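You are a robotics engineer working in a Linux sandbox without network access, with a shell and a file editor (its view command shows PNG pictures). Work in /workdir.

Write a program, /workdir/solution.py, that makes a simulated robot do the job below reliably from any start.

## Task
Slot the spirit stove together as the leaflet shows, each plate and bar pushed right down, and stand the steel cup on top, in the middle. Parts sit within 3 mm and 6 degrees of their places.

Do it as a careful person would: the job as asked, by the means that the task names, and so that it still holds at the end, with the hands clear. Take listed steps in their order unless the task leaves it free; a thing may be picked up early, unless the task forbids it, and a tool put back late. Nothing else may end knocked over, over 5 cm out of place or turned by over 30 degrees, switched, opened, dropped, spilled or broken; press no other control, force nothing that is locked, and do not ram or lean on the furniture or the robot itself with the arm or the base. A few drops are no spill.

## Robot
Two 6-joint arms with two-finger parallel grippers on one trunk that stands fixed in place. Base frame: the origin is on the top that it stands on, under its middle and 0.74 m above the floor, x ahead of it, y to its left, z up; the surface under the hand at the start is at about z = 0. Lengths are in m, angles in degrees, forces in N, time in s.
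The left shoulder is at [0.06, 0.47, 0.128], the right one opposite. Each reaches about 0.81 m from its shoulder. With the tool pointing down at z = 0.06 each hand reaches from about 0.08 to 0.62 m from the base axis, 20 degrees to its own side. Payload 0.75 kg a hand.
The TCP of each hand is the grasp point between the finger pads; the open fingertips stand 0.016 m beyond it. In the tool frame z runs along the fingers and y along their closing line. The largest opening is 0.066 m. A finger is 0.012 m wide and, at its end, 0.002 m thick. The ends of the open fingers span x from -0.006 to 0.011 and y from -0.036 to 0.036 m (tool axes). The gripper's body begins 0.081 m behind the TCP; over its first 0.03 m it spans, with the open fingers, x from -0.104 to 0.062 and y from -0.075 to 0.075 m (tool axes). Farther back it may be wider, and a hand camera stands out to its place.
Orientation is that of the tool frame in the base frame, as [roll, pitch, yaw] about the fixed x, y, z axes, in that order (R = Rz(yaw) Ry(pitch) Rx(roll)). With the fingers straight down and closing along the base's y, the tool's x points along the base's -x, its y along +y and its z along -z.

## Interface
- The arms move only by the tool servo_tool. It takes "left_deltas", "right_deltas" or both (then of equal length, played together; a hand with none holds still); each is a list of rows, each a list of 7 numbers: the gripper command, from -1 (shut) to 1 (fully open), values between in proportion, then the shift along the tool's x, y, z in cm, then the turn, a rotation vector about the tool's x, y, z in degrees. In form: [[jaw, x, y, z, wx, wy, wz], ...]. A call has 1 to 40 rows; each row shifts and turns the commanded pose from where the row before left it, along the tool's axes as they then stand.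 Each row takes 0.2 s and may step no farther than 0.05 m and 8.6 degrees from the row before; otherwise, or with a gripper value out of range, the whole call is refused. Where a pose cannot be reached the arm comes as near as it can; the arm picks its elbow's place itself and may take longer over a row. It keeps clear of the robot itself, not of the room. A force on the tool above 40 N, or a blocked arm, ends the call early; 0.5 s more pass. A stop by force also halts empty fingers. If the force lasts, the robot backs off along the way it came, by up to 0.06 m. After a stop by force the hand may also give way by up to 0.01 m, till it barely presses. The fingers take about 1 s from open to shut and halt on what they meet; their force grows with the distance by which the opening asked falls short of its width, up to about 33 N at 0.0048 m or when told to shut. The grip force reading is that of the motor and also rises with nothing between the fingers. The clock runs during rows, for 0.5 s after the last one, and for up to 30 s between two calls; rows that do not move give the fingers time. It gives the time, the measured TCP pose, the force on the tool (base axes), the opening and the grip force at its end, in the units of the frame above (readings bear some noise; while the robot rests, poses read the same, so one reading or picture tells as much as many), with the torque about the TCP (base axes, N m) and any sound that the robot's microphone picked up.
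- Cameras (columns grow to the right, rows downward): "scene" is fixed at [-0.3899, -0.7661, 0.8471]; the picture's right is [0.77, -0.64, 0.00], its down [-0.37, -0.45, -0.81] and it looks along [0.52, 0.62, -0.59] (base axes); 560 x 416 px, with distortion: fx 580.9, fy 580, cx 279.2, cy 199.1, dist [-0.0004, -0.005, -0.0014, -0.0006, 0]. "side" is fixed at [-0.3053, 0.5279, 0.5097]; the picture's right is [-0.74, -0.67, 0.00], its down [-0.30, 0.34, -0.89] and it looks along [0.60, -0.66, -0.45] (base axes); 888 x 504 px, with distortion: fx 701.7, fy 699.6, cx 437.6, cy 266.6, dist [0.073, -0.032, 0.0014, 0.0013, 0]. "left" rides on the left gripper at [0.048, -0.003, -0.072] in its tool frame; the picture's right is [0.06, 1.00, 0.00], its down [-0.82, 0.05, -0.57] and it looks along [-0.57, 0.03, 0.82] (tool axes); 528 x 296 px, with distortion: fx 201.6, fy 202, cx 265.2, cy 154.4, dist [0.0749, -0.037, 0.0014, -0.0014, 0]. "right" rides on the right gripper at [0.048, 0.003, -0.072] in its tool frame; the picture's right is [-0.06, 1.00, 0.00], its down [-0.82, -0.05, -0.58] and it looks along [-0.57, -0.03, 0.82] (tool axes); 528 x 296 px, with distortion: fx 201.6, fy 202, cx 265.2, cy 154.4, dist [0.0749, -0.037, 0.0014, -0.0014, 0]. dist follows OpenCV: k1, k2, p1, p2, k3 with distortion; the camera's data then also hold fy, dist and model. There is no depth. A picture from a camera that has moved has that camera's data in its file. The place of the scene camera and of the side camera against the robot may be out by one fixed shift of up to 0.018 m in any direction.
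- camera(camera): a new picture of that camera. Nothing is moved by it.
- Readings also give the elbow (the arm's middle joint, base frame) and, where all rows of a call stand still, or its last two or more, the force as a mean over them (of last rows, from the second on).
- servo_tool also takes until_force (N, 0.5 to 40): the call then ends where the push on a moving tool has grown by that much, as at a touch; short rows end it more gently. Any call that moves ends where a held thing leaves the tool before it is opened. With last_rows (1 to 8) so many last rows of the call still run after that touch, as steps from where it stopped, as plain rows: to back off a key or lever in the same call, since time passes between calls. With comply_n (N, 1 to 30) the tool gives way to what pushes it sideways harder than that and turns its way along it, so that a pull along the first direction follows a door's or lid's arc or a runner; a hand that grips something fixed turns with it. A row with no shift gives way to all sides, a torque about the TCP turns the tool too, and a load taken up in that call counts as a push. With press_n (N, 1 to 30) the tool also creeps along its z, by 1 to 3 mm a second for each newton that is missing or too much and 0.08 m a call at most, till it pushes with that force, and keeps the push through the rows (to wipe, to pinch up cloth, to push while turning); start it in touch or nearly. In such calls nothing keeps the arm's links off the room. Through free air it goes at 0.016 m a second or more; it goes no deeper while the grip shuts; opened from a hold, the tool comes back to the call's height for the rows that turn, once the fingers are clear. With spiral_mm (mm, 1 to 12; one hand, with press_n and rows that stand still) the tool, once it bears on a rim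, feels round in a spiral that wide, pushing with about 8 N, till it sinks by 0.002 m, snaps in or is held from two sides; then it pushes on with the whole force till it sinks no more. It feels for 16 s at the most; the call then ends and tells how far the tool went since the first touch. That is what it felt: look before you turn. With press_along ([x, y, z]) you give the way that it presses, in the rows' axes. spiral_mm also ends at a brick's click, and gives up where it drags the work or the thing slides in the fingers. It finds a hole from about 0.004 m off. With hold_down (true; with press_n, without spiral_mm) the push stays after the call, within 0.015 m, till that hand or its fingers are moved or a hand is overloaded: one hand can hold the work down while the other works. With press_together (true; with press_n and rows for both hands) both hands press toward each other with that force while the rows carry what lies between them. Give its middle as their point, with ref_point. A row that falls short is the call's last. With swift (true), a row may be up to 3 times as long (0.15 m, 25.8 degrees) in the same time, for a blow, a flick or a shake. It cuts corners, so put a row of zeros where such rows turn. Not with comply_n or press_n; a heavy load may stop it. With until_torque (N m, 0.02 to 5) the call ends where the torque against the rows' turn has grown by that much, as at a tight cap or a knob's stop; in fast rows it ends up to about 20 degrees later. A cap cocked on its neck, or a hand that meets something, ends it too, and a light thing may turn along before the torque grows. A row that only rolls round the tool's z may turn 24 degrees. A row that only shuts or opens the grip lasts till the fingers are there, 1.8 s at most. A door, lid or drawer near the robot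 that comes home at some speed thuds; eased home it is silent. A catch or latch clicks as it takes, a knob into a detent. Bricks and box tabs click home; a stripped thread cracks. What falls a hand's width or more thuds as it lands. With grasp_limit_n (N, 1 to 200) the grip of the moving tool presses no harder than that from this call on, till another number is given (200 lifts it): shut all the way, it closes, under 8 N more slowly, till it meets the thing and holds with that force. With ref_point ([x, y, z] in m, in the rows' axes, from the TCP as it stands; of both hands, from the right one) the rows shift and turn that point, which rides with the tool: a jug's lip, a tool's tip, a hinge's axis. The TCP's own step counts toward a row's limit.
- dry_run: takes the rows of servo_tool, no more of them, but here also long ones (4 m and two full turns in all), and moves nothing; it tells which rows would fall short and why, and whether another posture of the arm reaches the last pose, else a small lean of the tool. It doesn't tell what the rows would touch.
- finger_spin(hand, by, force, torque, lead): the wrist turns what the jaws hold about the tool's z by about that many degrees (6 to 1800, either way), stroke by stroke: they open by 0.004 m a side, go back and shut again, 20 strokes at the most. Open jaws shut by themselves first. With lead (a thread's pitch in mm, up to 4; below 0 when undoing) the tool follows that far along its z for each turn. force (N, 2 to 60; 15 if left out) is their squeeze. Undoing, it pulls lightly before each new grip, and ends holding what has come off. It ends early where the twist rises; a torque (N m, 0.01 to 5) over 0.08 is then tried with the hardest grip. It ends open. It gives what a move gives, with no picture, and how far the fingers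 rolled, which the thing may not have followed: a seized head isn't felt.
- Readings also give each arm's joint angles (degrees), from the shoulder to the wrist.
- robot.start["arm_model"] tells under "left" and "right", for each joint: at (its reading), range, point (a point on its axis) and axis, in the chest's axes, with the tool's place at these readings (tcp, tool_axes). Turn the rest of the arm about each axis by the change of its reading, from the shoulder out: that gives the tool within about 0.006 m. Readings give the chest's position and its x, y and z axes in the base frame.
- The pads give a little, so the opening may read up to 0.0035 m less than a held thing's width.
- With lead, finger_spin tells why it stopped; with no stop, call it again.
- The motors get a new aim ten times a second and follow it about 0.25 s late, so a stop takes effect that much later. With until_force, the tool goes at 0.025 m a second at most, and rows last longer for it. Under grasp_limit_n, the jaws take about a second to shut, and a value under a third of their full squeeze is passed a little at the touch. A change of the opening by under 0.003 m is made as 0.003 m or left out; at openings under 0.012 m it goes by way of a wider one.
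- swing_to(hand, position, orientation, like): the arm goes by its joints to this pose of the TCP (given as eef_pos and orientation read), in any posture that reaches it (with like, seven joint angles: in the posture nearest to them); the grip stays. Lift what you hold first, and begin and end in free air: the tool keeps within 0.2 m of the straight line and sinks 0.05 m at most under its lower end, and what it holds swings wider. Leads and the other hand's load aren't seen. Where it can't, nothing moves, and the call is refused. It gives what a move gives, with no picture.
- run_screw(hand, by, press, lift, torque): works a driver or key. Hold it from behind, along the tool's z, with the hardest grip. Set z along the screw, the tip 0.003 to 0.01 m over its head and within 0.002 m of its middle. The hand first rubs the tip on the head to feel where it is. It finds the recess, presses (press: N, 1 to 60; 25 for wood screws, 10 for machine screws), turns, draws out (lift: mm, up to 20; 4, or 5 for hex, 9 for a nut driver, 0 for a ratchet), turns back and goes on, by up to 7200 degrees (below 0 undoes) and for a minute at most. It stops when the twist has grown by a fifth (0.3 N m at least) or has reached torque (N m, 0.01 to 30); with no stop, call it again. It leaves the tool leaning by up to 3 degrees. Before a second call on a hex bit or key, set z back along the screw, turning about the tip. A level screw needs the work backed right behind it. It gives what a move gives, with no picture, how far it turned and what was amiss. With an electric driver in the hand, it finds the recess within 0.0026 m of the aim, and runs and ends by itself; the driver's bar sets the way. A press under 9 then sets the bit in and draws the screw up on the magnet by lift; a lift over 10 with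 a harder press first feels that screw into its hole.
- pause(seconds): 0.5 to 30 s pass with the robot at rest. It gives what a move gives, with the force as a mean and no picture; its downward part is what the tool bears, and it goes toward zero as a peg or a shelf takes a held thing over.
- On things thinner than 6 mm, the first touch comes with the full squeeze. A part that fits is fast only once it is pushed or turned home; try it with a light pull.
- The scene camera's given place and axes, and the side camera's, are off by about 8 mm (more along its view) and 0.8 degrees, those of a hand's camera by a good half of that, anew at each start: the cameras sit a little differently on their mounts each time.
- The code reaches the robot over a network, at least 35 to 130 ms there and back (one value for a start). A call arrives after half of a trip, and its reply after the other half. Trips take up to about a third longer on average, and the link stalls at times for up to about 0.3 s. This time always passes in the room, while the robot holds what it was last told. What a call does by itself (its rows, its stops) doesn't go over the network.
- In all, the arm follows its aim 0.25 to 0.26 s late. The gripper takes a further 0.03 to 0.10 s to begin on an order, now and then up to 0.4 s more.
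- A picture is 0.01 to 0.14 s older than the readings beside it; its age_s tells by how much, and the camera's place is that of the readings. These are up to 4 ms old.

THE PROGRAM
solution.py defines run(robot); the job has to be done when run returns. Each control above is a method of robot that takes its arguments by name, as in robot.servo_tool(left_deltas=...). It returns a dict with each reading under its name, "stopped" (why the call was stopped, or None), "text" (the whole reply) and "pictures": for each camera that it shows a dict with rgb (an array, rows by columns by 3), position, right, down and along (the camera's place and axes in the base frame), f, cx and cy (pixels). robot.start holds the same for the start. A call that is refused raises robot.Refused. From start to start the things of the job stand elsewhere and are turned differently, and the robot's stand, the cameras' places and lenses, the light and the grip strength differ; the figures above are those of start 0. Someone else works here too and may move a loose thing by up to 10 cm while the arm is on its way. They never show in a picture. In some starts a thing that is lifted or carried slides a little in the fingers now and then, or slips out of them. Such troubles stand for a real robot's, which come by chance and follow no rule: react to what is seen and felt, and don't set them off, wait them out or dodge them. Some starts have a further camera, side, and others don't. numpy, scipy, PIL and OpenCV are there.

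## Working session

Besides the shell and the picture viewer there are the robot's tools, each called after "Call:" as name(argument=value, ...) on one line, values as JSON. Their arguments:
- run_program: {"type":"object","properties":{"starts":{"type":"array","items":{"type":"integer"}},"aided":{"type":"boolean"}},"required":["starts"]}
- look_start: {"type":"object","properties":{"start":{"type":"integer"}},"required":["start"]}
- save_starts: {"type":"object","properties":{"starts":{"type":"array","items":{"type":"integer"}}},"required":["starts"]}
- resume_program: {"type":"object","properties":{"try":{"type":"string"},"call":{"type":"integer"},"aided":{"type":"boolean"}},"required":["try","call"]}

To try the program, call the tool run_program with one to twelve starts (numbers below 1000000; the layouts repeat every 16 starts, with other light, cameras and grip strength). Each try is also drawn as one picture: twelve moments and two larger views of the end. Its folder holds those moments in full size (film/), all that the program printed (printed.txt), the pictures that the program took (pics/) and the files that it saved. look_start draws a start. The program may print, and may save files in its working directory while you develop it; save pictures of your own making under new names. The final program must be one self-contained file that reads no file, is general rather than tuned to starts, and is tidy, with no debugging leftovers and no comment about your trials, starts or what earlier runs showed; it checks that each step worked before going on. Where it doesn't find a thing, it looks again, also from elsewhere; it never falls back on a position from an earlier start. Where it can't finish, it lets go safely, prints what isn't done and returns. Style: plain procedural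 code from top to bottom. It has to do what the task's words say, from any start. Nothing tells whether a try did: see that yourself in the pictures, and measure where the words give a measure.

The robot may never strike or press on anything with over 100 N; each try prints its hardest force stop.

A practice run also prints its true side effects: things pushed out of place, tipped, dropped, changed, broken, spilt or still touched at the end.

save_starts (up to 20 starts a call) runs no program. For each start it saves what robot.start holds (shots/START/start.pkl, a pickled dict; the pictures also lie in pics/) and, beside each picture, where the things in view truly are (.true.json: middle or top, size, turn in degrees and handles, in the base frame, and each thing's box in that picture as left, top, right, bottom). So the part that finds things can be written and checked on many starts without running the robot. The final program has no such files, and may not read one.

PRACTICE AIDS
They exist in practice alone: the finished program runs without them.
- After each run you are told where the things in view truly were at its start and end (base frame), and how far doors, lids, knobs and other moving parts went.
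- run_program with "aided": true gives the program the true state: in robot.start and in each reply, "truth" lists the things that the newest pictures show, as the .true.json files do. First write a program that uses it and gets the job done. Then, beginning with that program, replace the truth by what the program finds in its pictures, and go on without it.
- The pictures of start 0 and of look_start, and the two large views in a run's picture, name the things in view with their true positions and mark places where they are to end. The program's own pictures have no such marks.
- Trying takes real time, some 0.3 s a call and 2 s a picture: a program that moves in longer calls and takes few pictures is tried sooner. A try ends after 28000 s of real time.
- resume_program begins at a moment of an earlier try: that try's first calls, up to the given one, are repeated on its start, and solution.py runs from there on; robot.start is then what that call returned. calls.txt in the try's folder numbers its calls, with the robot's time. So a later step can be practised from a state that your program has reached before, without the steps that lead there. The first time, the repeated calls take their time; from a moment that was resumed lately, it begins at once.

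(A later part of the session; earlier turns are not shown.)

```bash
cd /workdir && cat src/d_*.py src/e_*.py
```

```text
# ---------------------------------------------------------------- keeping clear

def hand_balls(opening):
    """Balls (x, y, z, radius) that fill a gripper, in the tool frame; the fingers' come first."""
    balls = [(x, s * (opening / 2 + y), z, r) for s in (-1, 1)
             for x, y, z, r in ((4, 1, 11, 5), (3, 4, 0, 9), (2, 9, -18, 15), (0, 15, -42, 22), (0, 15, -66, 25))]
    balls += [(x, y, -102, 25) for x in (-82, -40, 0, 40) for y in (-53, -18, 18, 53)]
    balls += [(x, y, -135, 32) for x in (-76, -25, 25) for y in (-30, 30)]
    return np.array(balls + [(48, 0, -78, 16), (0, 0, -170, 42), (0, 0, -205, 42)], float)


def arm_balls(hand, q, opening, load=None):
    """Balls that fill the gripper, its load (name and pose in the gripper) and the arm's links."""
    frames = arm_frames(hand, q + ARMS[hand]['error'][:6])
    balls = hand_balls(opening)
    if load:
        x, y, z = THINGS[load[0]]['shape']['size']
        points = moved(load[1], grid(np.linspace(-x, x, 7), (-y, y), (0, z / 2, z)))
        balls = np.r_[balls, np.c_[points, np.zeros(len(points))]]
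    balls[:, :3] = moved(frames[5], balls[:, :3])
    links = np.r_[np.linspace(frames[3, :3, 3], frames[2, :3, 3], 7), np.linspace(frames[2, :3, 3], frames[1, :3, 3], 5)]
    return np.r_[balls, np.c_[links, np.full(len(links), 42)]]


def load_of(hand):
    return next(((name, THINGS[name]['pose']) for name in carried_by(hand + ' gripper')), None)


def surroundings(ignore=()):
    """Boxes to keep clear of: the things, the table, the robot's post, and the room behind and beside the job."""
    boxes = [(pose(z=-100), (2000, 2000, 100)), (pose(x=-12), (52, 52, 110)), (pose(x=15, pitch=-17 * DEG), (25, 25, 600))]
    places = []
    for name, thing in THINGS.items():
        if thing['shape'] and known(name) and not holder_of(name):
            T, (x, y, z) = where(name), thing['shape']['size']
            places.append(T[:2, 3])
            if name not in ignore:
                boxes.append((T @ pose(z=z / 2), (x, y, z / 2)))
    if known('cup') and THINGS['cup']['on'] is None and 'cup' not in ignore:
        boxes.append((pose(*where('cup')[:2, 3], 40, handle_direction()) @ pose(x=46), (14, 4, 25)))
    if places:
        STATE['extent'] = np.maximum(STATE['extent'], np.max([(x, y, -y) for x, y in places], axis=0))
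    far, left, right = STATE['extent']
    boxes.append((pose(far + 25, pitch=20 * DEG) @ pose(x=100), (100, 2000, 290)))
    boxes += [(pose(400, y), (200, 150, 170)) for y in (left + 280, -right - 280)]
    return np.array([inv(T) for T, _ in boxes]), np.array([half for _, half in boxes], float)


def gap_to_boxes(balls, boxes):
    back, half = boxes
    local = balls[:, :3] @ back[:, :3, :3].transpose(0, 2, 1) + back[:, None, :3, 3]
    return (norm(np.maximum(np.abs(local) - half[:, None], 0), axis=2) - balls[:, 3]).min()


def gap_between(balls, others):
    return (norm(balls[:, None, :3] - others[:, :3], axis=2) - balls[:, 3:] - others[:, 3]).min()


def present_balls(hand):
    return arm_balls(hand, STATE['joints'][hand], ARMS[hand]['width'], load_of(hand))


def in_range(q):
    return bool(np.all(q > LEAST) and np.all(q < MOST))


# ---------------------------------------------------------------- moving

PLAY = np.array([0.06, 0.75, 0.36, 0.15, 0.2, 0.13]) * DEG
PARKED = {hand: np.array([s * -10, -32, 108, 0, 95, 0]) * DEG for hand, s in (('left', 1), ('right', -1))}


class Setback(Exception):
    """A step did not work out and has to be planned anew."""


def holds(hand, name):
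    thickness = {'burner': 56, 'flame ring': 51, 'cup': 4}.get(name, 3)
    return max(thickness - 4, 0.6) < ARMS[hand]['width'] < thickness + 2.5


def play_rows(hand, rows, **options):
    """Sends rows to one hand. It is a setback if a plain move ends early or a held thing is gone."""
    robot, arm = STATE['robot'], ARMS[hand]
    for i in range(0, len(rows), 40):
        part = [[arm['opening'] / 33 - 1] + [float(v) for v in row] for row in rows[i:i + 40]]
        try:
            reply = note(robot.servo_tool(**{hand + '_deltas': part}, **options))
        except robot.Refused as refusal:
            raise Setback(f'a move of the {hand} arm was refused ({refusal})')
        if reply['stopped']:
            arm.update(way=np.zeros(6), lag=np.zeros(3))
        for holder in HANDS:
            if load_of(holder) and ARMS[holder]['opening'] == 0 and not holds(holder, load_of(holder)[0]):
                raise Setback(f'the {load_of(holder)[0]} has slipped from the {holder} hand')
        if reply['stopped'] and not options:
            raise Setback(f"the {hand} arm {reply['stopped']}")


def follow(hand, path):
    """Leads the arm from where it is through these joint readings. A joint that turns round
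    first gets the extra that its friction swallows."""
    arm, q = ARMS[hand], STATE['joints'][hand]
    T = arm_frames(hand, q + PLAY * arm['way'])[-1]
    turned_at, rows = q, []
    for q in path:
        decided = np.abs(q - turned_at) > 0.6 * PLAY
        arm['way'] = np.where(decided, np.sign(q - turned_at), arm['way'])
        turned_at = np.where(decided, q, turned_at)
        step = twist_of(inv(T) @ arm_frames(hand, q + PLAY * arm['way'])[-1])
        count = int(max(norm(step[:3]) / (8.3 * DEG), norm(step[3:]) / 45)) + 1
        for k in range(count):
            shift = displaced(step * k / count)[:3, :3].T @ step[3:]
            rows.append(np.r_[shift / 10, step[:3] / DEG] / count)
        T = T @ displaced(step)
    arm['lag'] = np.zeros(3)
    play_rows(hand, rows)


def steer(hand, goal, pace=12):
    """Moves the gripper straight to a true pose, by so many mm a row."""
    start = where(hand + ' gripper')
    step = twist_of(inv(start) @ goal)
    count = int(norm(step[3:]) / pace) + 1
    path = [readings_for(hand, start @ displaced(step * (k + 1) / count)) for k in range(count)]
    if not all(np.all(q > LEAST - 6 * DEG) and np.all(q < MOST + 4 * DEG) for q in path):
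        raise Setback(f'the {hand} arm does not reach')
    follow(hand, path)


def nudge(hand, shift, pace=6):
    """Shifts the gripper without turning it, which the joints follow far more finely.
    What is left over sideways still comes with the next moves, and is noted as lag."""
    arm, q, start = ARMS[hand], STATE['joints'][hand], where(hand + ' gripper')
    goal = pose(*shift) @ start
    aim = readings_for(hand, goal)
    step = (arm_frames(hand, aim) - arm_frames(hand, q))[-1, :3, 3] @ arm_frames(hand, q + PLAY * arm['way'])[-1, :3, :3]
    count = int(norm(step) / pace) + 1
    arm['way'] = np.clip(arm['way'] + (aim - q) / PLAY, -1, 1)
    play_rows(hand, [np.r_[step / 10 / count, 0, 0, 0]] * count)
    arm['lag'] = (arm['lag'] + (goal - where(hand + ' gripper'))[:3, 3]) * (0.65, 0.65, 0)


def bring(hand, goal, point, slant):
    """Takes a point of the gripper to where it is in the goal pose. Turns only if off by more than slant degrees."""
    start = where(hand + ' gripper')
    if norm(twist_of(inv(start) @ goal)[:3]) > slant * DEG:
        steer(hand, goal, 8)
    else:
        nudge(hand, moved(goal - start, point) - ARMS[hand]['lag'])


def lift(hand, height):
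    """Draws the gripper straight up, gently at first."""
    start = where(hand + ' gripper')
    for step in [step for step in (5, 15, 45) if step < height - 15] + [height]:
        steer(hand, raised(start, step), 9)


def set_jaws(hand, opening):
    ARMS[hand]['opening'] = opening
    play_rows(hand, [np.zeros(6)])


def raised(T, height):
    return pose(z=height) @ T


def lifted_posture(hand, q, angle):
    """The posture with the upper arm swung back by an angle and the tool turned as before."""
    T = arm_frames(hand, q)[-1]
    wrist = arm_frames(hand, q - np.eye(6)[1] * angle)[3, :3, 3]
    T[:3, 3] = wrist + T[:3, 2] * ARMS[hand]['lengths'][2]
    return np.clip(arm_joints(hand, T), LEAST, MOST)


def detours(hand, start, goal):
    """Lists of stops between two postures: the plain ways first, then ways picked at random."""
    for first, last, *via in ((0, 0), (0, 8), (8, 8), (0, 16), (16, 16), (26, 26), (16, 16, PARKED[hand])):
        yield [start, lifted_posture(hand, start, first * DEG), *via, lifted_posture(hand, goal, last * DEG), goal]
    for _ in range(25):
        first, last = (raised(arm_frames(hand, q)[-1], DICE.uniform(0, 90)) for q in (start, goal))
        via = pose(*DICE.normal((0, 0, 70), 80)) @ arm_frames(hand, (start + goal) / 2)[-1]
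        stops = np.array([arm_joints(hand, T) for T in (first, via, last)])
        if in_range(stops):
            yield [start, *stops, goal]


def smooth_path(hand, stops):
    """Postures a row apart through the stops, slow at both ends."""
    fine = np.concatenate([np.linspace(a, b, 30) for a, b in zip(stops, stops[1:])])
    tools = np.array([arm_frames(hand, q)[-1] for q in fine])
    shifts = norm(np.diff(tools[:, :3, 3], axis=0), axis=1)
    turns = norm(np.diff(tools[:, :3, :3], axis=0), axis=(1, 2)) / np.sqrt(2)
    rows = np.r_[0, np.cumsum(np.maximum(shifts / 36, turns / (7.8 * DEG)) + 1e-6)]
    count = int(rows[-1]) + 3
    ease = np.cumsum(np.minimum(np.minimum(np.arange(count) + 1, count - np.arange(count)), 3))
    return np.array([np.interp(ease / ease[-1] * rows[-1], rows, joint) for joint in fine.T]).T


def route(hand, goal, margin=22):
    """A way through the air to these joint readings that keeps a margin, or None if there is none."""
    start = STATE['joints'][hand]
    boxes, other = surroundings(), present_balls(OTHER[hand])
    opening, load = max(ARMS[hand]['opening'], ARMS[hand]['width']), load_of(hand)

    def gap(q):
        balls = arm_balls(hand, q, opening, load)
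        return min(gap_to_boxes(balls, boxes), gap_between(balls, other) - 10)

    ends = [(gap(q), arm_frames(hand, q)[-1, :3, 3]) for q in (start, goal)]

    def is_clear(q):
        at = arm_frames(hand, q)[-1, :3, 3]
        return gap(q) >= min(margin, *(there + margin / 110 * norm(at - point) - 3 for there, point in ends))

    paths = (smooth_path(hand, stops) for stops in detours(hand, start, goal))
    return next((path for path in paths if all(map(is_clear, path))), None)


def travel(hand, goal):
    """Goes through the air to these joint readings; the other arm makes room if it must."""
    path = route(hand, goal)
    if path is None or gap_between(arm_balls(hand, goal, 66, load_of(hand)), present_balls(OTHER[hand])) < 15:
        away = route(OTHER[hand], PARKED[OTHER[hand]])
        if away is not None:
            follow(OTHER[hand], away)
        path = route(hand, goal)
    if path is None:
        path = route(hand, goal, 10)
    if path is None:
        raise Setback(f'no free way for the {hand} arm')
    follow(hand, path)


def park(hand):
    if np.abs(STATE['joints'][hand] - PARKED[hand]).max() > 5 * DEG:
        travel(hand, PARKED[hand])


def look(hand):
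    """Lets the arms come to rest and takes a picture with this hand's camera."""
    robot = STATE['robot']
    note(robot.pause(seconds=0.5))
    shot = make_shot(hand, robot.camera(camera=hand)['pictures'][hand])
    age_belief(shot['joints'])
    return shot


def camera_pose(hand, target, azimuth, steepness, distance):
    """The gripper pose that puts the target in the free part of its camera's picture."""
    ray = pose(yaw=azimuth, pitch=steepness)[:3, 0]
    T = pose(*(target - distance * ray), azimuth, steepness + 110 * DEG)
    return T @ pose(*-THINGS[hand + ' camera']['pose'][:3, 3])


def strain(q):
    """The cost of a posture: a straight arm and joints near their ends position badly."""
    _, _, elbow, forearm, wrist, roll = np.abs(q) / DEG
    return (max(50 - elbow, 0) / 12 + max(30 - wrist, 0) / 12 + max(wrist - 108, 0) / 10
            + max(forearm - 50, 0) / 50 + max(roll - 145, 0) / 15 + roll / 400)


def length_in_view(hand, q, name):
    """How many pixels of a thing's edges the hand's camera would see from a posture."""
    shot = dict(ARMS[hand]['lens'], joints={**STATE['joints'], hand: q}, widths={h: ARMS[h]['width'] for h in HANDS})
    solids = solids_in(shot)
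    return edge_samples(shot, *solids[name], solids.values(), 8)[3].sum()


def go_and_watch(hands, name, steepness=35, distance=190, below=0):
    """Brings one of these hands to where its camera sees a thing well, and so far below it too:
    aslant to a plate, and from another side than the last times. Gives the hand."""
    thing, boxes, views, free = THINGS[name], surroundings(), [], []
    T, target = where(name), middle_of(name) - (0, 0, below)
    for hand in hands:
        for azimuth, steep, far in grid(np.arange(0, 360, 12) * DEG, (25, 35, 45, 55, 70), (190, 230, 280, 340)):
            q = readings_for(hand, camera_pose(hand, target, azimuth, steep * DEG, far))
            if in_range(q):
                slant = 0 if name in LOOSE else np.arcsin(abs(np.sin(azimuth - yaw_of(T)))) / DEG - 42
                views.append((abs(far - distance) / 90 + abs(steep - steepness) / 25 + (slant / 28) ** 2 + strain(q)
                              + norm(q - STATE['joints'][hand]) / 4
                              + sum(3 * (np.cos(azimuth - side) > 0.88) for side in thing['sides'][-2:]), hand, azimuth, far, q))
    for cost, hand, azimuth, far, q in sorted(views, key=lambda view: view[0]):
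        balls = arm_balls(hand, q, 66)
        if len(free) < 60 and gap_to_boxes(balls, boxes) > 25 and gap_between(balls, present_balls(OTHER[hand])) > 45:
            free.append((cost - 2 * np.log(length_in_view(hand, q, name) * far + 1), hand, azimuth, q))
    for _, hand, azimuth, q in sorted(free, key=lambda view: view[0])[:20]:
        if route(hand, q) is not None:
            thing['sides'].append(azimuth)
            ARMS[hand]['opening'] = 66
            travel(hand, q)
            return hand
    raise Setback(f'no place to look at the {name} from')


# ---------------------------------------------------------------- planning grips

PINCH = np.array([4, 0, 15.5])
ENTRY = {'burner': 7, 'flame ring': 8, 'first side plate': 16, 'second side plate': 16, 'vent plate': 76,
         'door plate': 76, 'long bar': 14, 'short bar': 26, 'cup': 0}
RESTS_ON = {'flame ring': ('burner',)}


def is_round(name):
    return THINGS[name]['shape']['turns'] > 2


def opening_for(name):
    return 66 if name in ('burner', 'flame ring') else 26


def alike(name, T):
    """All poses in which the thing looks as it does in T."""
    turns = THINGS[name]['shape']['turns']
    return [T @ pose(yaw=2 * np.pi * k / turns) for k in range(turns)]


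def grips(name):
    """(cost, gripper pose in the thing's frame) for the ways to hold it."""
    half, _, height = THINGS[name]['shape']['size']
    if name == 'cup':
        spots = [(0, y, 50) for y in (-31.2, 31.2)]
    elif is_round(name):
        spots = [(0, 0, 16 if name == 'burner' else 5)]
    elif height > 30:
        spots = [(s * x, 0, 57) for x in (0, 20, 35, 52) if x < half - 20 for s in (-1, 1)[:1 + (x > 0)]]
    else:
        spots = [(s * x, 0, 13.5) for x in (19, 30, 40) for s in (-1, 1)]
    tilts = (0, 15, 28, 40) if is_round(name) else (0, -12, 12, -22, 22, -32, 32)
    return [(abs(x) / 50 + (tilt / 25) ** 2,
             pose(x, y, z + abs(tilt) / 15, pitch=(180 - tilt) * DEG) @ pose(*-PINCH)) for x, y, z in spots for tilt in tilts]


def effort(hand, name, T, rise, boxes):
    """The cost of having the gripper at T and that much above it; infinite if it cannot be.
    After repeated setbacks chance is mixed in, so that other ways get tried."""
    low, high = (arm_joints(hand, at) - ARMS[hand]['error'][:6] for at in (T, raised(T, rise)))
    if not (in_range(low) and in_range(high)) or np.abs(high - low).max() > 60 * DEG:
        return np.inf
    if gap_to_boxes(arm_balls(hand, low, opening_for(name)), boxes) < 1:
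        return np.inf
    return max(strain(low), strain(high)) + max(STATE['setbacks'] - 1, 0) * DICE.random()


def best_pose(hand, name, poses, grip, rise, boxes):
    """(cost, pose) for the one of a thing's like poses that suits the grip best."""
    return min(((effort(hand, name, T @ grip, rise, boxes), T) for T in poses), key=lambda entry: entry[0])


def pick_up_poses(name, grip):
    poses = alike(name, where(name))
    if name == 'cup':
        handle = pose(yaw=handle_direction())[:3, 0]
        poses = [T for T in poses if (T[:3, :3] @ moved(grip, PINCH)) @ handle < 18]
    return poses


def room_for_two(giving, taking):
    """Whether two grippers in these poses keep apart."""
    a, b = hand_balls(10), hand_balls(26)
    a[:, :3], b[:, :3] = moved(giving, a[:, :3]), moved(taking, b[:, :3])
    return gap_between(a, b) > 14


def rise_for(name, base):
    """How far a thing has to be above its place on a base to be well clear of it."""
    return ENTRY[name] + 35 if base == 'pan' else 50


def plan(name, seat):
    """The cheapest way to bring a thing to its seat: who takes it, how, and who sets it down."""
    boxes, holder = surroundings((name,) + RESTS_ON.get(name, ())), holder_of(name)
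    takes, sets, ways = [], [], []
    choices = [(hand, cost, grip) for hand in HANDS if hand != holder for cost, grip in grips(name)]
    if holder:
        choices.append((holder, 0, inv(THINGS[name]['pose'])))
        takes.append((0, holder, choices[-1][2], None))
    for hand, cost, grip in choices:
        sets.append((cost / 2 + best_pose(hand, name, alike(name, seat), grip, rise_for(name, 'pan'), boxes)[0], hand, grip))
        if not holder:
            take, start = best_pose(hand, name, pick_up_poses(name, grip), grip, rise_for(name, THINGS[name]['on']), boxes)
            takes.append((cost / 2 + take, hand, grip, start))
    for take, taker, grip, start in takes:
        for put, setter, next_grip in sets:
            if take + put < np.inf and (taker != setter or next_grip is grip):
                ways.append(dict(cost=take + put + 4 * (taker != setter), taker=taker, grip=grip, start=start, setter=setter,
                                 next_grip=next_grip if is_round(name) else pose(yaw=np.pi) @ next_grip))
    for way in sorted(ways, key=lambda way: way['cost']):
        if way['taker'] == way['setter'] or is_round(name) or room_for_two(way['grip'], way['next_grip']):
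            return way
    return dict(cost=np.inf)


def meeting_place(giver, name, next_grip):
    """Joint readings for the giver at which the other hand can take the plate from it."""
    taker, held, boxes, options = OTHER[giver], THINGS[name]['pose'], surroundings(), []
    for x, y, z in grid((200, 250, 300, 350), (-80, 0, 80), (170, 220)):
        for yaw in np.arange(0, 360, 15) * DEG:
            T = pose(x, y, z - THINGS[name]['shape']['size'][2], yaw)
            give, leave = (readings_for(giver, T @ inv(held) @ pose(z=-back)) for back in (0, 55))
            take, wait = (readings_for(taker, T @ next_grip @ pose(z=-back)) for back in (0, 70))
            postures = np.array([give, take, leave, wait])
            if in_range(postures) and np.abs(postures[:2] - postures[2:]).max() < 60 * DEG:
                options.append((sum(map(strain, postures)) + norm(give - STATE['joints'][giver]) / 5, give, take))
    for _, give, take in sorted(options, key=lambda option: option[0]):
        a, b = arm_balls(giver, give, 10, (name, held)), arm_balls(taker, take, 26)
        if min(gap_to_boxes(a, boxes), gap_to_boxes(b, boxes)) > 25 and gap_between(arm_balls(giver, give, 10), b) > 8:
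            return give
    raise Setback(f'the hands find no place to pass the {name}')


def free_spot(hand, name):
    """A clear place on the table for the held thing, as near to both arms as can be."""
    boxes, spots = surroundings(), []
    for x, y, _ in grid(range(140, 440, 20), range(-300, 401, 20), 0):
        if gap_to_boxes(np.array([[x, y, 0, THINGS[name]['shape']['size'][0]]]), (boxes[0][1:], boxes[1][1:])) > 30:
            spots.append((max(norm(arm['shoulder'][:2] - (x, y)) for arm in ARMS.values()), pose(x, y)))
    for _, spot in sorted(spots, key=lambda entry: entry[0]):
        if best_pose(hand, name, alike(name, spot), inv(THINGS[name]['pose']), 50, boxes)[0] < np.inf:
            return spot
    raise Setback(f'no room to put the {name} down')
```

```bash
cd /workdir && cat src/f_*.py
```

```text
# ---------------------------------------------------------------- looking round

IN_HAND = spread(np.array([1.2, 1, 0.3]), np.array([0.7, 0.5, 0.7]))
SLIPPED = spread(np.array([1.5, 3, 1]), np.array([3, 1, 3]))
SEATED = spread(0.8, 0.7)
STANDING = spread(0.2, np.array([1.5, 1.5, 0.3]))


def free_hands():
    return [hand for hand in HANDS if not load_of(hand)]


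def overview(sideways):
    """Photographs the table from above with the hands that are free."""
    shots = []
    for hand in free_hands():
        park(OTHER[hand])
        ARMS[hand]['opening'] = 66
        for x, tilt in ((160, -6), (215, -3), (275, 0), (340, 6)):
            y = sideways if hand == 'left' else 80 - sideways
            travel(hand, readings_for(hand, pose(x, y, 300, pitch=(180 - tilt) * DEG)))
            shots.append(look(hand))
    return shots


def find(names, shots):
    """Looks for these things in the pictures, and takes more from other places while any is not found."""
    for sideways in (330, 130, 230, None):
        names = [name for name in names if not detect(shots, name)]
        if not names:
            return
        if sideways:
            shots += overview(sideways)
    raise Setback('cannot find the ' + ', '.join(names))


def check_place(shot, name):
    """Measures a thing that stands on the table. It is a setback if it is not there any more."""
    if not measure(shot, name, PUSHED):
        detect([shot], name)
        STATE['missing'].append(name)
        raise Setback(f'the {name} is not where it was')


def settle(shots, cov, mounts):
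    """Goes over the pictures afresh, from the first uncertainty, so that early guesses leave no trace."""
    fits = []
    for shot in shots:
        age_belief(shot['joints'])
        fits.append([best_fit(shot, name, spread(0.5, 3)) for name in LOOSE])
    for _ in range(2):
        errors = np.concatenate([ARMS[hand]['error'] for hand in HANDS])
        STATE['cov'] = cov.copy()
        for hand in HANDS:
            THINGS[hand + ' camera']['pose'] = mounts[hand]
        for name in LOOSE:
            assign(name, None, pose(*where(name)[:2, 3], yaw=yaw_of(where(name))), ON_TABLE)
        for shot, some in zip(shots, fits):
            age_belief(shot['joints'])
            for fit in some:
                if fit['share'] > ENOUGH:
                    absorb(fit, min(fit['share'] / 0.65, 1) ** 4 / (1 + (fit['surprise'] / 25) ** 2))
        shift_belief(-STATE['cov'][:, :24] @ np.linalg.pinv(cov[:24, :24]) @ errors)


def first_look(shots):
    """Takes the first pictures, and finds the fingers in them."""
    shots[:] = overview(230)
    for hand in HANDS:
        own = [shot for shot in shots if shot['hand'] == hand]
        ARMS[hand]['lens'] = own[0]
        if not find_fingers(own):
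            raise Setback(f'the {hand} camera does not show the fingers')
    return True


def survey(shots, cov, mounts):
    """Finds the things, and learns the arms' errors from pictures of them from several sides."""
    find(LOOSE, shots)
    for hand, views in (('right', (('pan', 55), ('pan', 35), ('second rack', 60), ('cup', 70))),
                        ('left', (('pan', 55), ('pan', 35), ('first rack', 60)))):
        park(OTHER[hand])
        for name, steepness in views:
            shots.append(look(go_and_watch([hand], name, steepness)))
            if not measure(shots[-1], name, PUSHED * 2):
                detect(shots[-1:], name)
    for _ in range(2):
        settle(shots, cov, mounts)
    STATE['handle'] = sum(map(handle_votes, shots))
    return True


# ---------------------------------------------------------------- taking and passing

def close_in(hand, goal, way_in, distances):
    """Brings the open gripper to a pose along a direction, stopping at these distances to correct."""
    pushes = []
    for distance, slant in zip((*distances, 0, 0, 0, 0), (0.6, 1.2, 1.8, 3, 3, 3, 3)):
        bring(hand, pose(*-way_in * distance) @ goal, PINCH, slant)
        pushes.append(ARMS[hand]['push'])
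        if pushes[-1] > max(pushes[0], 5) + 14:
            raise Setback(f'the {hand} fingers met something')
        miss = moved(goal - where(hand + ' gripper'), PINCH)
        if distance == 0 and miss @ way_in < 2 and norm(miss) < 4.5:
            return
    raise Setback(f'the {hand} fingers did not get to their place')


def grasp(hand, name):
    """Shuts the jaws on a thing, which they bring into their middle plane. If they catch the rack's rails, it grips higher."""
    set_jaws(hand, 0)
    if 9 < ARMS[hand]['width'] < 16 and THINGS[name]['on'] in LOOSE:
        set_jaws(hand, opening_for(name))
        steer(hand, raised(where(hand + ' gripper'), 4))
        set_jaws(hand, 0)
    if not holds(hand, name):
        width = ARMS[hand]['width']
        set_jaws(hand, opening_for(name))
        raise Setback(f'the jaws shut to {width:.0f} mm on the {name}')
    held = inv(where(hand + ' gripper')) @ where(name)
    if name != 'cup':
        held = pose(y=-moved(held, moved(inv(held), PINCH) * (1, 0, 1))[1]) @ held
    assign(name, hand + ' gripper', held, IN_HAND * (4 if is_round(name) else 1))


def take(name, way):
    """Lifts a thing from the table, its rack or the pan."""
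    hand, grip, base = way['taker'], way['grip'], THINGS[name]['on']
    turn = pose(yaw=yaw_of(inv(where(name)) @ way['start']))
    THINGS[name]['pose'] = THINGS[name]['pose'] @ (turn if is_round(name) else np.round(turn))
    planned, handle = where(name), handle_direction()
    above = THINGS[name]['shape']['size'][2] - moved(grip, PINCH)[2]
    ARMS[hand]['opening'] = 66
    travel(hand, readings_for(hand, raised(planned @ grip, 50) @ pose(z=-25)))
    for height in (above + 22, None):
        shot = look(hand)
        check_place(shot, base or name)
        if name == 'cup' and not base:
            STATE['handle'] += handle_votes(shot)
        if norm((where(name) - planned)[:3, 3]) > 20 or np.cos(handle_direction() - handle) < 0.9:
            raise Setback(f'the {name} has been moved')
        if height:
            ARMS[hand]['opening'] = opening_for(name)
            steer(hand, raised(where(name) @ grip, height))
    close_in(hand, where(name) @ grip, np.array([0, 0, -1]), (above + 12, above + 4, above / 2))
    grasp(hand, name)
    if base:
        loosen(base, PUSHED)
    lift(hand, rise_for(name, base))


def pass_over(name, way):
    """The other hand takes the plate in mid-air."""
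    giver, taker, grip = way['taker'], way['setter'], way['next_grip']
    travel(giver, meeting_place(giver, name, grip))
    loosen(name, SLIPPED)
    for steepness in (25, 45):
        if not measure(look(go_and_watch([taker], name, steepness)), name, SLIPPED):
            raise Setback(f'the {name} is not seen in the {giver} hand')
    ARMS[taker]['opening'] = opening_for(name)
    goal = where(name) @ grip
    travel(taker, readings_for(taker, goal @ pose(z=-70)))
    close_in(taker, goal, goal[:3, 2], (45, 28, 12))
    grasp(taker, name)
    set_jaws(giver, opening_for(name))
    start = where(giver + ' gripper')
    for back in (10, 25, 55):
        steer(giver, start @ pose(z=-back))


# ---------------------------------------------------------------- setting down

def gripper_for(name, T):
    return T @ inv(THINGS[name]['pose'])


def offset(name, goal):
    """How far the thing's corners are from a pose: the most sideways, and the least in height."""
    x, y, z = THINGS[name]['shape']['size'] * ((0.7, 0.7, 1) if is_round(name) else 1)
    miss = moved(where(name) - goal, grid((-x, x), (-y, y), (0, z)))
    return norm(miss[:, :2], axis=1).max(), miss[:, 2].min()


def watch(hand, name, base, slack):
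    """Measures a thing and what it goes onto in one picture. False if the thing is not seen."""
    shot = look(hand)
    if base:
        check_place(shot, base)
    return measure(shot, name, slack)


def watch_closely(hand, name, base, slack):
    """Watches with the other hand and with the hand's own camera, which has only round things well in view
    and from which the cup hides the stove."""
    seen = watch(OTHER[hand], name, base, slack)
    shot = look(hand)
    if base and name != 'cup':
        measure(shot, base, PUSHED)
    return (is_round(name) and measure(shot, name, slack)) or seen


def lower_until_pressed(hand, name, seat, force):
    """Lowers the held thing toward its seat until it bears with this force, and eases off again."""
    arm, free, ahead = ARMS[hand], [4], 0
    while ahead < 30 and arm['push'] < np.median(free[-3:]) + force:
        miss = (where(name) - seat)[:3, 3]
        if miss[2] < (0.4 if is_round(name) else -4):
            break
        step = 8 if ENTRY[name] > 70 and ahead < 2 and 12 < miss[2] % 38 < 32 else 3
        if is_round(name):
            step = min(miss[2] + 1, 3)
        bearing = arm['push'] > np.median(free[-3:]) + 4
        nudge(hand, np.r_[(miss + arm['lag'])[:2] * (0 if bearing else -0.55), -step], 4)
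        gone = miss[2] - (where(name) - seat)[2, 3]
        ahead = ahead + step - gone if gone < 0.4 * step else 0
        if gone > 0.6 * step:
            free.append(np.clip(arm['push'], 2, 12))
    nudge(hand, (0, 0, max(arm['push'] - np.median(free[-3:]), 0) / 2.2))


def push_home(hand, name, base, place):
    """Pushes the held thing right down. Where it catches, it tries once more and then feels round for the slot."""
    for tolerance in (1.8, 2.2, 4.5):
        if tolerance > 4 and base and name != 'cup':
            down = -where(hand + ' gripper')[2, :3]
            play_rows(hand, [np.zeros(6)] * 3, press_n=8, spiral_mm=2.5, press_along=down.tolist())
        lower_until_pressed(hand, name, where(base) @ place, 5 if is_round(name) else 13)
        watch(OTHER[hand], name, base, SLIPPED)
        aside, lowest = offset(name, where(base) @ place)
        if aside > 8:
            break
        if lowest < tolerance:
            return
    raise Setback(f'the {name} does not go down')


def set_down(hand, name, base, place):
    """Puts the held thing into a place on the base (None: the table), pushes it home and lets go."""
    entry = ENTRY[name] if base == 'pan' else 9 if base else 0
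    cost, seat = best_pose(hand, name, alike(name, where(base) @ place), inv(THINGS[name]['pose']),
                           entry + 35, surroundings(RESTS_ON.get(name, ())))
    if cost == np.inf:
        raise Setback(f'the {hand} hand cannot set the {name} down')
    place = THINGS[name]['seat'] = inv(where(base)) @ seat
    travel(hand, readings_for(hand, gripper_for(name, raised(seat, entry + 48))))
    steer(hand, gripper_for(name, raised(seat, entry + 28)))
    loosen(name, SLIPPED / 2)
    go_and_watch([OTHER[hand]], name, below=14 + entry / 2)
    for height in (16, 10, 5):
        if not watch_closely(hand, name, base, SLIPPED):
            raise Setback(f'the {name} is not seen over its place')
        if norm((where(base) @ place - seat)[:3, 3]) > 20:
            raise Setback(f'the {base} has been moved')
        slant = (0.7 if height > 10 else 1.5) * (2 if is_round(name) else 1)
        bring(hand, gripper_for(name, raised(where(base) @ place, entry + height)), THINGS[name]['pose'][:3, 3], slant)
    push_home(hand, name, base, place)
    ARMS[hand]['opening'] = opening_for(name)
    assign(name, base, place, STANDING if name == 'cup' or not base else SEATED)
    set_jaws(hand, opening_for(name))
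    lift(hand, 60)
    if name == 'cup' and not base:
        STATE['handle'] = sum(handle_votes(look(camera)) for camera in HANDS)
    if not watch_closely(hand, name, base, SHIFTED):
        STATE['missing'].append(name)
        raise Setback(f'the {name} is not seen in its place')


def in_place(name, tolerance):
    off = twist_of(inv(THINGS[name]['seat']) @ THINGS[name]['pose'])
    return norm(off[3:]) < tolerance and norm(off[:2 if is_round(name) else 3]) < 2 * tolerance * DEG


# ---------------------------------------------------------------- setbacks

def lift_clear(hand):
    """Lifts a hand straight up until it and its load are free of the things."""
    balls, boxes = present_balls(hand), surroundings()
    for height in (0, 25, 50, 75, 100, 50):
        above = balls + (0, 0, height, 0)
        if gap_to_boxes(above, boxes) > 14 and (load_of(hand) or gap_between(above, present_balls(OTHER[hand])) > 8):
            break
    if height:
        lift(hand, height)


def note_fall(name):
    """A thing that left the jaws may have dropped into its seat or its rack; else it is on the table."""
    thing, T = THINGS[name], where(name)
    spots = [('pan', thing['seat']), thing.get('home', ('pan', thing['seat']))]
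    base, place = min(spots, key=lambda spot: norm((where(spot[0]) @ spot[1] - T)[:2, 3]))
    if norm((where(base) @ place - T)[:2, 3]) > 30:
        base, place = None, pose(*T[:2, 3], yaw=yaw_of(T))
    assign(name, base, place, SEATED)
    STATE['missing'].append(name)


def look_again(name):
    """Looks for a thing round its last place, from more than one side, and then over the whole table."""
    base = THINGS[name]['on']
    if base:
        for steepness in (35, 55):
            if watch(go_and_watch(free_hands(), name, steepness), name, base, SHIFTED):
                return
    if name not in LOOSE:
        raise Setback(f'the {name} is lost')
    shots = []
    for steepness in (70, 55, 70):
        shots.append(look(go_and_watch(free_hands(), name, steepness, 320)))
        if not base and measure(shots[-1], name, PUSHED) or detect(shots, name):
            return
    find([name], [])


def recover():
    """After a setback: frees the hands, lifts them clear and finds what has gone astray."""
    note(STATE['robot'].pause(seconds=0.5))
    for hand in HANDS:
        if load_of(hand) and not holds(hand, load_of(hand)[0]):
            note_fall(load_of(hand)[0])
    for hand in free_hands():
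        if ARMS[hand]['opening'] == 0:
            set_jaws(hand, min(ARMS[hand]['width'] + 23, 66))
    for hand in sorted(HANDS, key=lambda hand: hand not in free_hands()):
        lift_clear(hand)
    while STATE['missing']:
        name = STATE['missing'][-1]
        look_again(name)
        STATE['missing'] = [other for other in STATE['missing'] if other != name]


def keep_trying(tries, step, *details):
    """Repeats a step until it reports that it is done. Each round starts from what is known then."""
    STATE['setbacks'] = 0
    for _ in range(tries):
        try:
            if STATE['upset']:
                recover()
                STATE['upset'] = False
            if step(*details):
                return True
        except Setback as setback:
            print('Setback:', setback)
            STATE.update(upset=True, setbacks=STATE['setbacks'] + 1)
    return False


def leave_off():
    """Puts down what is still held, a plate in its rack if possible, and takes the hands away."""
    for hand in HANDS:
        if load_of(hand):
            name = load_of(hand)[0]
            set_down(hand, name, *(THINGS[name].pop('home', None) or (None, free_spot(hand, name))))
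    for hand in HANDS:
        park(hand)
    return True


# ---------------------------------------------------------------- the job

def advance(name, place):
    """Does the next step toward having a part in its place on the pan. True once it is seen to be there."""
    thing, holder = THINGS[name], holder_of(name)
    thing.setdefault('seat', place)
    if thing['on'] == 'pan':
        tolerance = 1.9 if name == 'cup' else 2.3
        for steepness in (30, 50):
            if not in_place(name, tolerance - 0.5):
                watch(go_and_watch(HANDS, name, steepness), name, 'pan', SHIFTED)
        if in_place(name, tolerance):
            return True
    way = plan(name, where('pan') @ place)
    if way['cost'] == np.inf:
        raise Setback(f'no arm reaches the {name} and its place')
    if not holder:
        take(name, way)
    elif way['setter'] == holder:
        set_down(holder, name, 'pan', place)
    elif is_round(name):
        set_down(holder, name, None, free_spot(holder, name))
    else:
        pass_over(name, way)
    return False


def share_seats(names, places):
    """Shares the like places on the pan among the parts, as suits the arms."""
    def cost(order):
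        return sum(min(plan(name, where('pan') @ place)['cost'], 99) for name, place in zip(names, order))
    return zip(names, min(places, places[::-1], key=cost) if len(places) > 1 else places)


def run(robot):
    steps = [(['burner'], [pose(z=6)]),
             (['flame ring'], [pose(z=36)]),
             (['first side plate', 'second side plate'], [pose(0, y, 6) for y in (-60, 60)]),
             (['vent plate', 'door plate'], [pose(x, 0, 6, 90 * DEG) for x in (-50, 50)]),
             (['long bar'], [pose(z=68, yaw=90 * DEG)]),
             (['short bar'], [pose(z=68)]),
             (['cup'], [pose(z=94)])]
    undone = [name for names, _ in steps for name in names]
    set_up(robot)
    shots = []
    going = keep_trying(3, first_look, shots)
    mounts = {hand: THINGS[hand + ' camera']['pose'] for hand in HANDS}
    going = going and keep_trying(2, survey, shots, STATE['cov'].copy(), mounts)
    for names, places in steps:
        for name, place in share_seats(names, places) if going else ():
            going = going and keep_trying(14, advance, name, place)
            if going:
                undone.remove(name)
    STATE['missing'] = []
    if not keep_trying(4, leave_off):
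        print('The hands could not be freed and taken away.')
    print('Not done: ' + ', '.join(undone) if undone else 'The stove is put together and the cup stands on it.')
```

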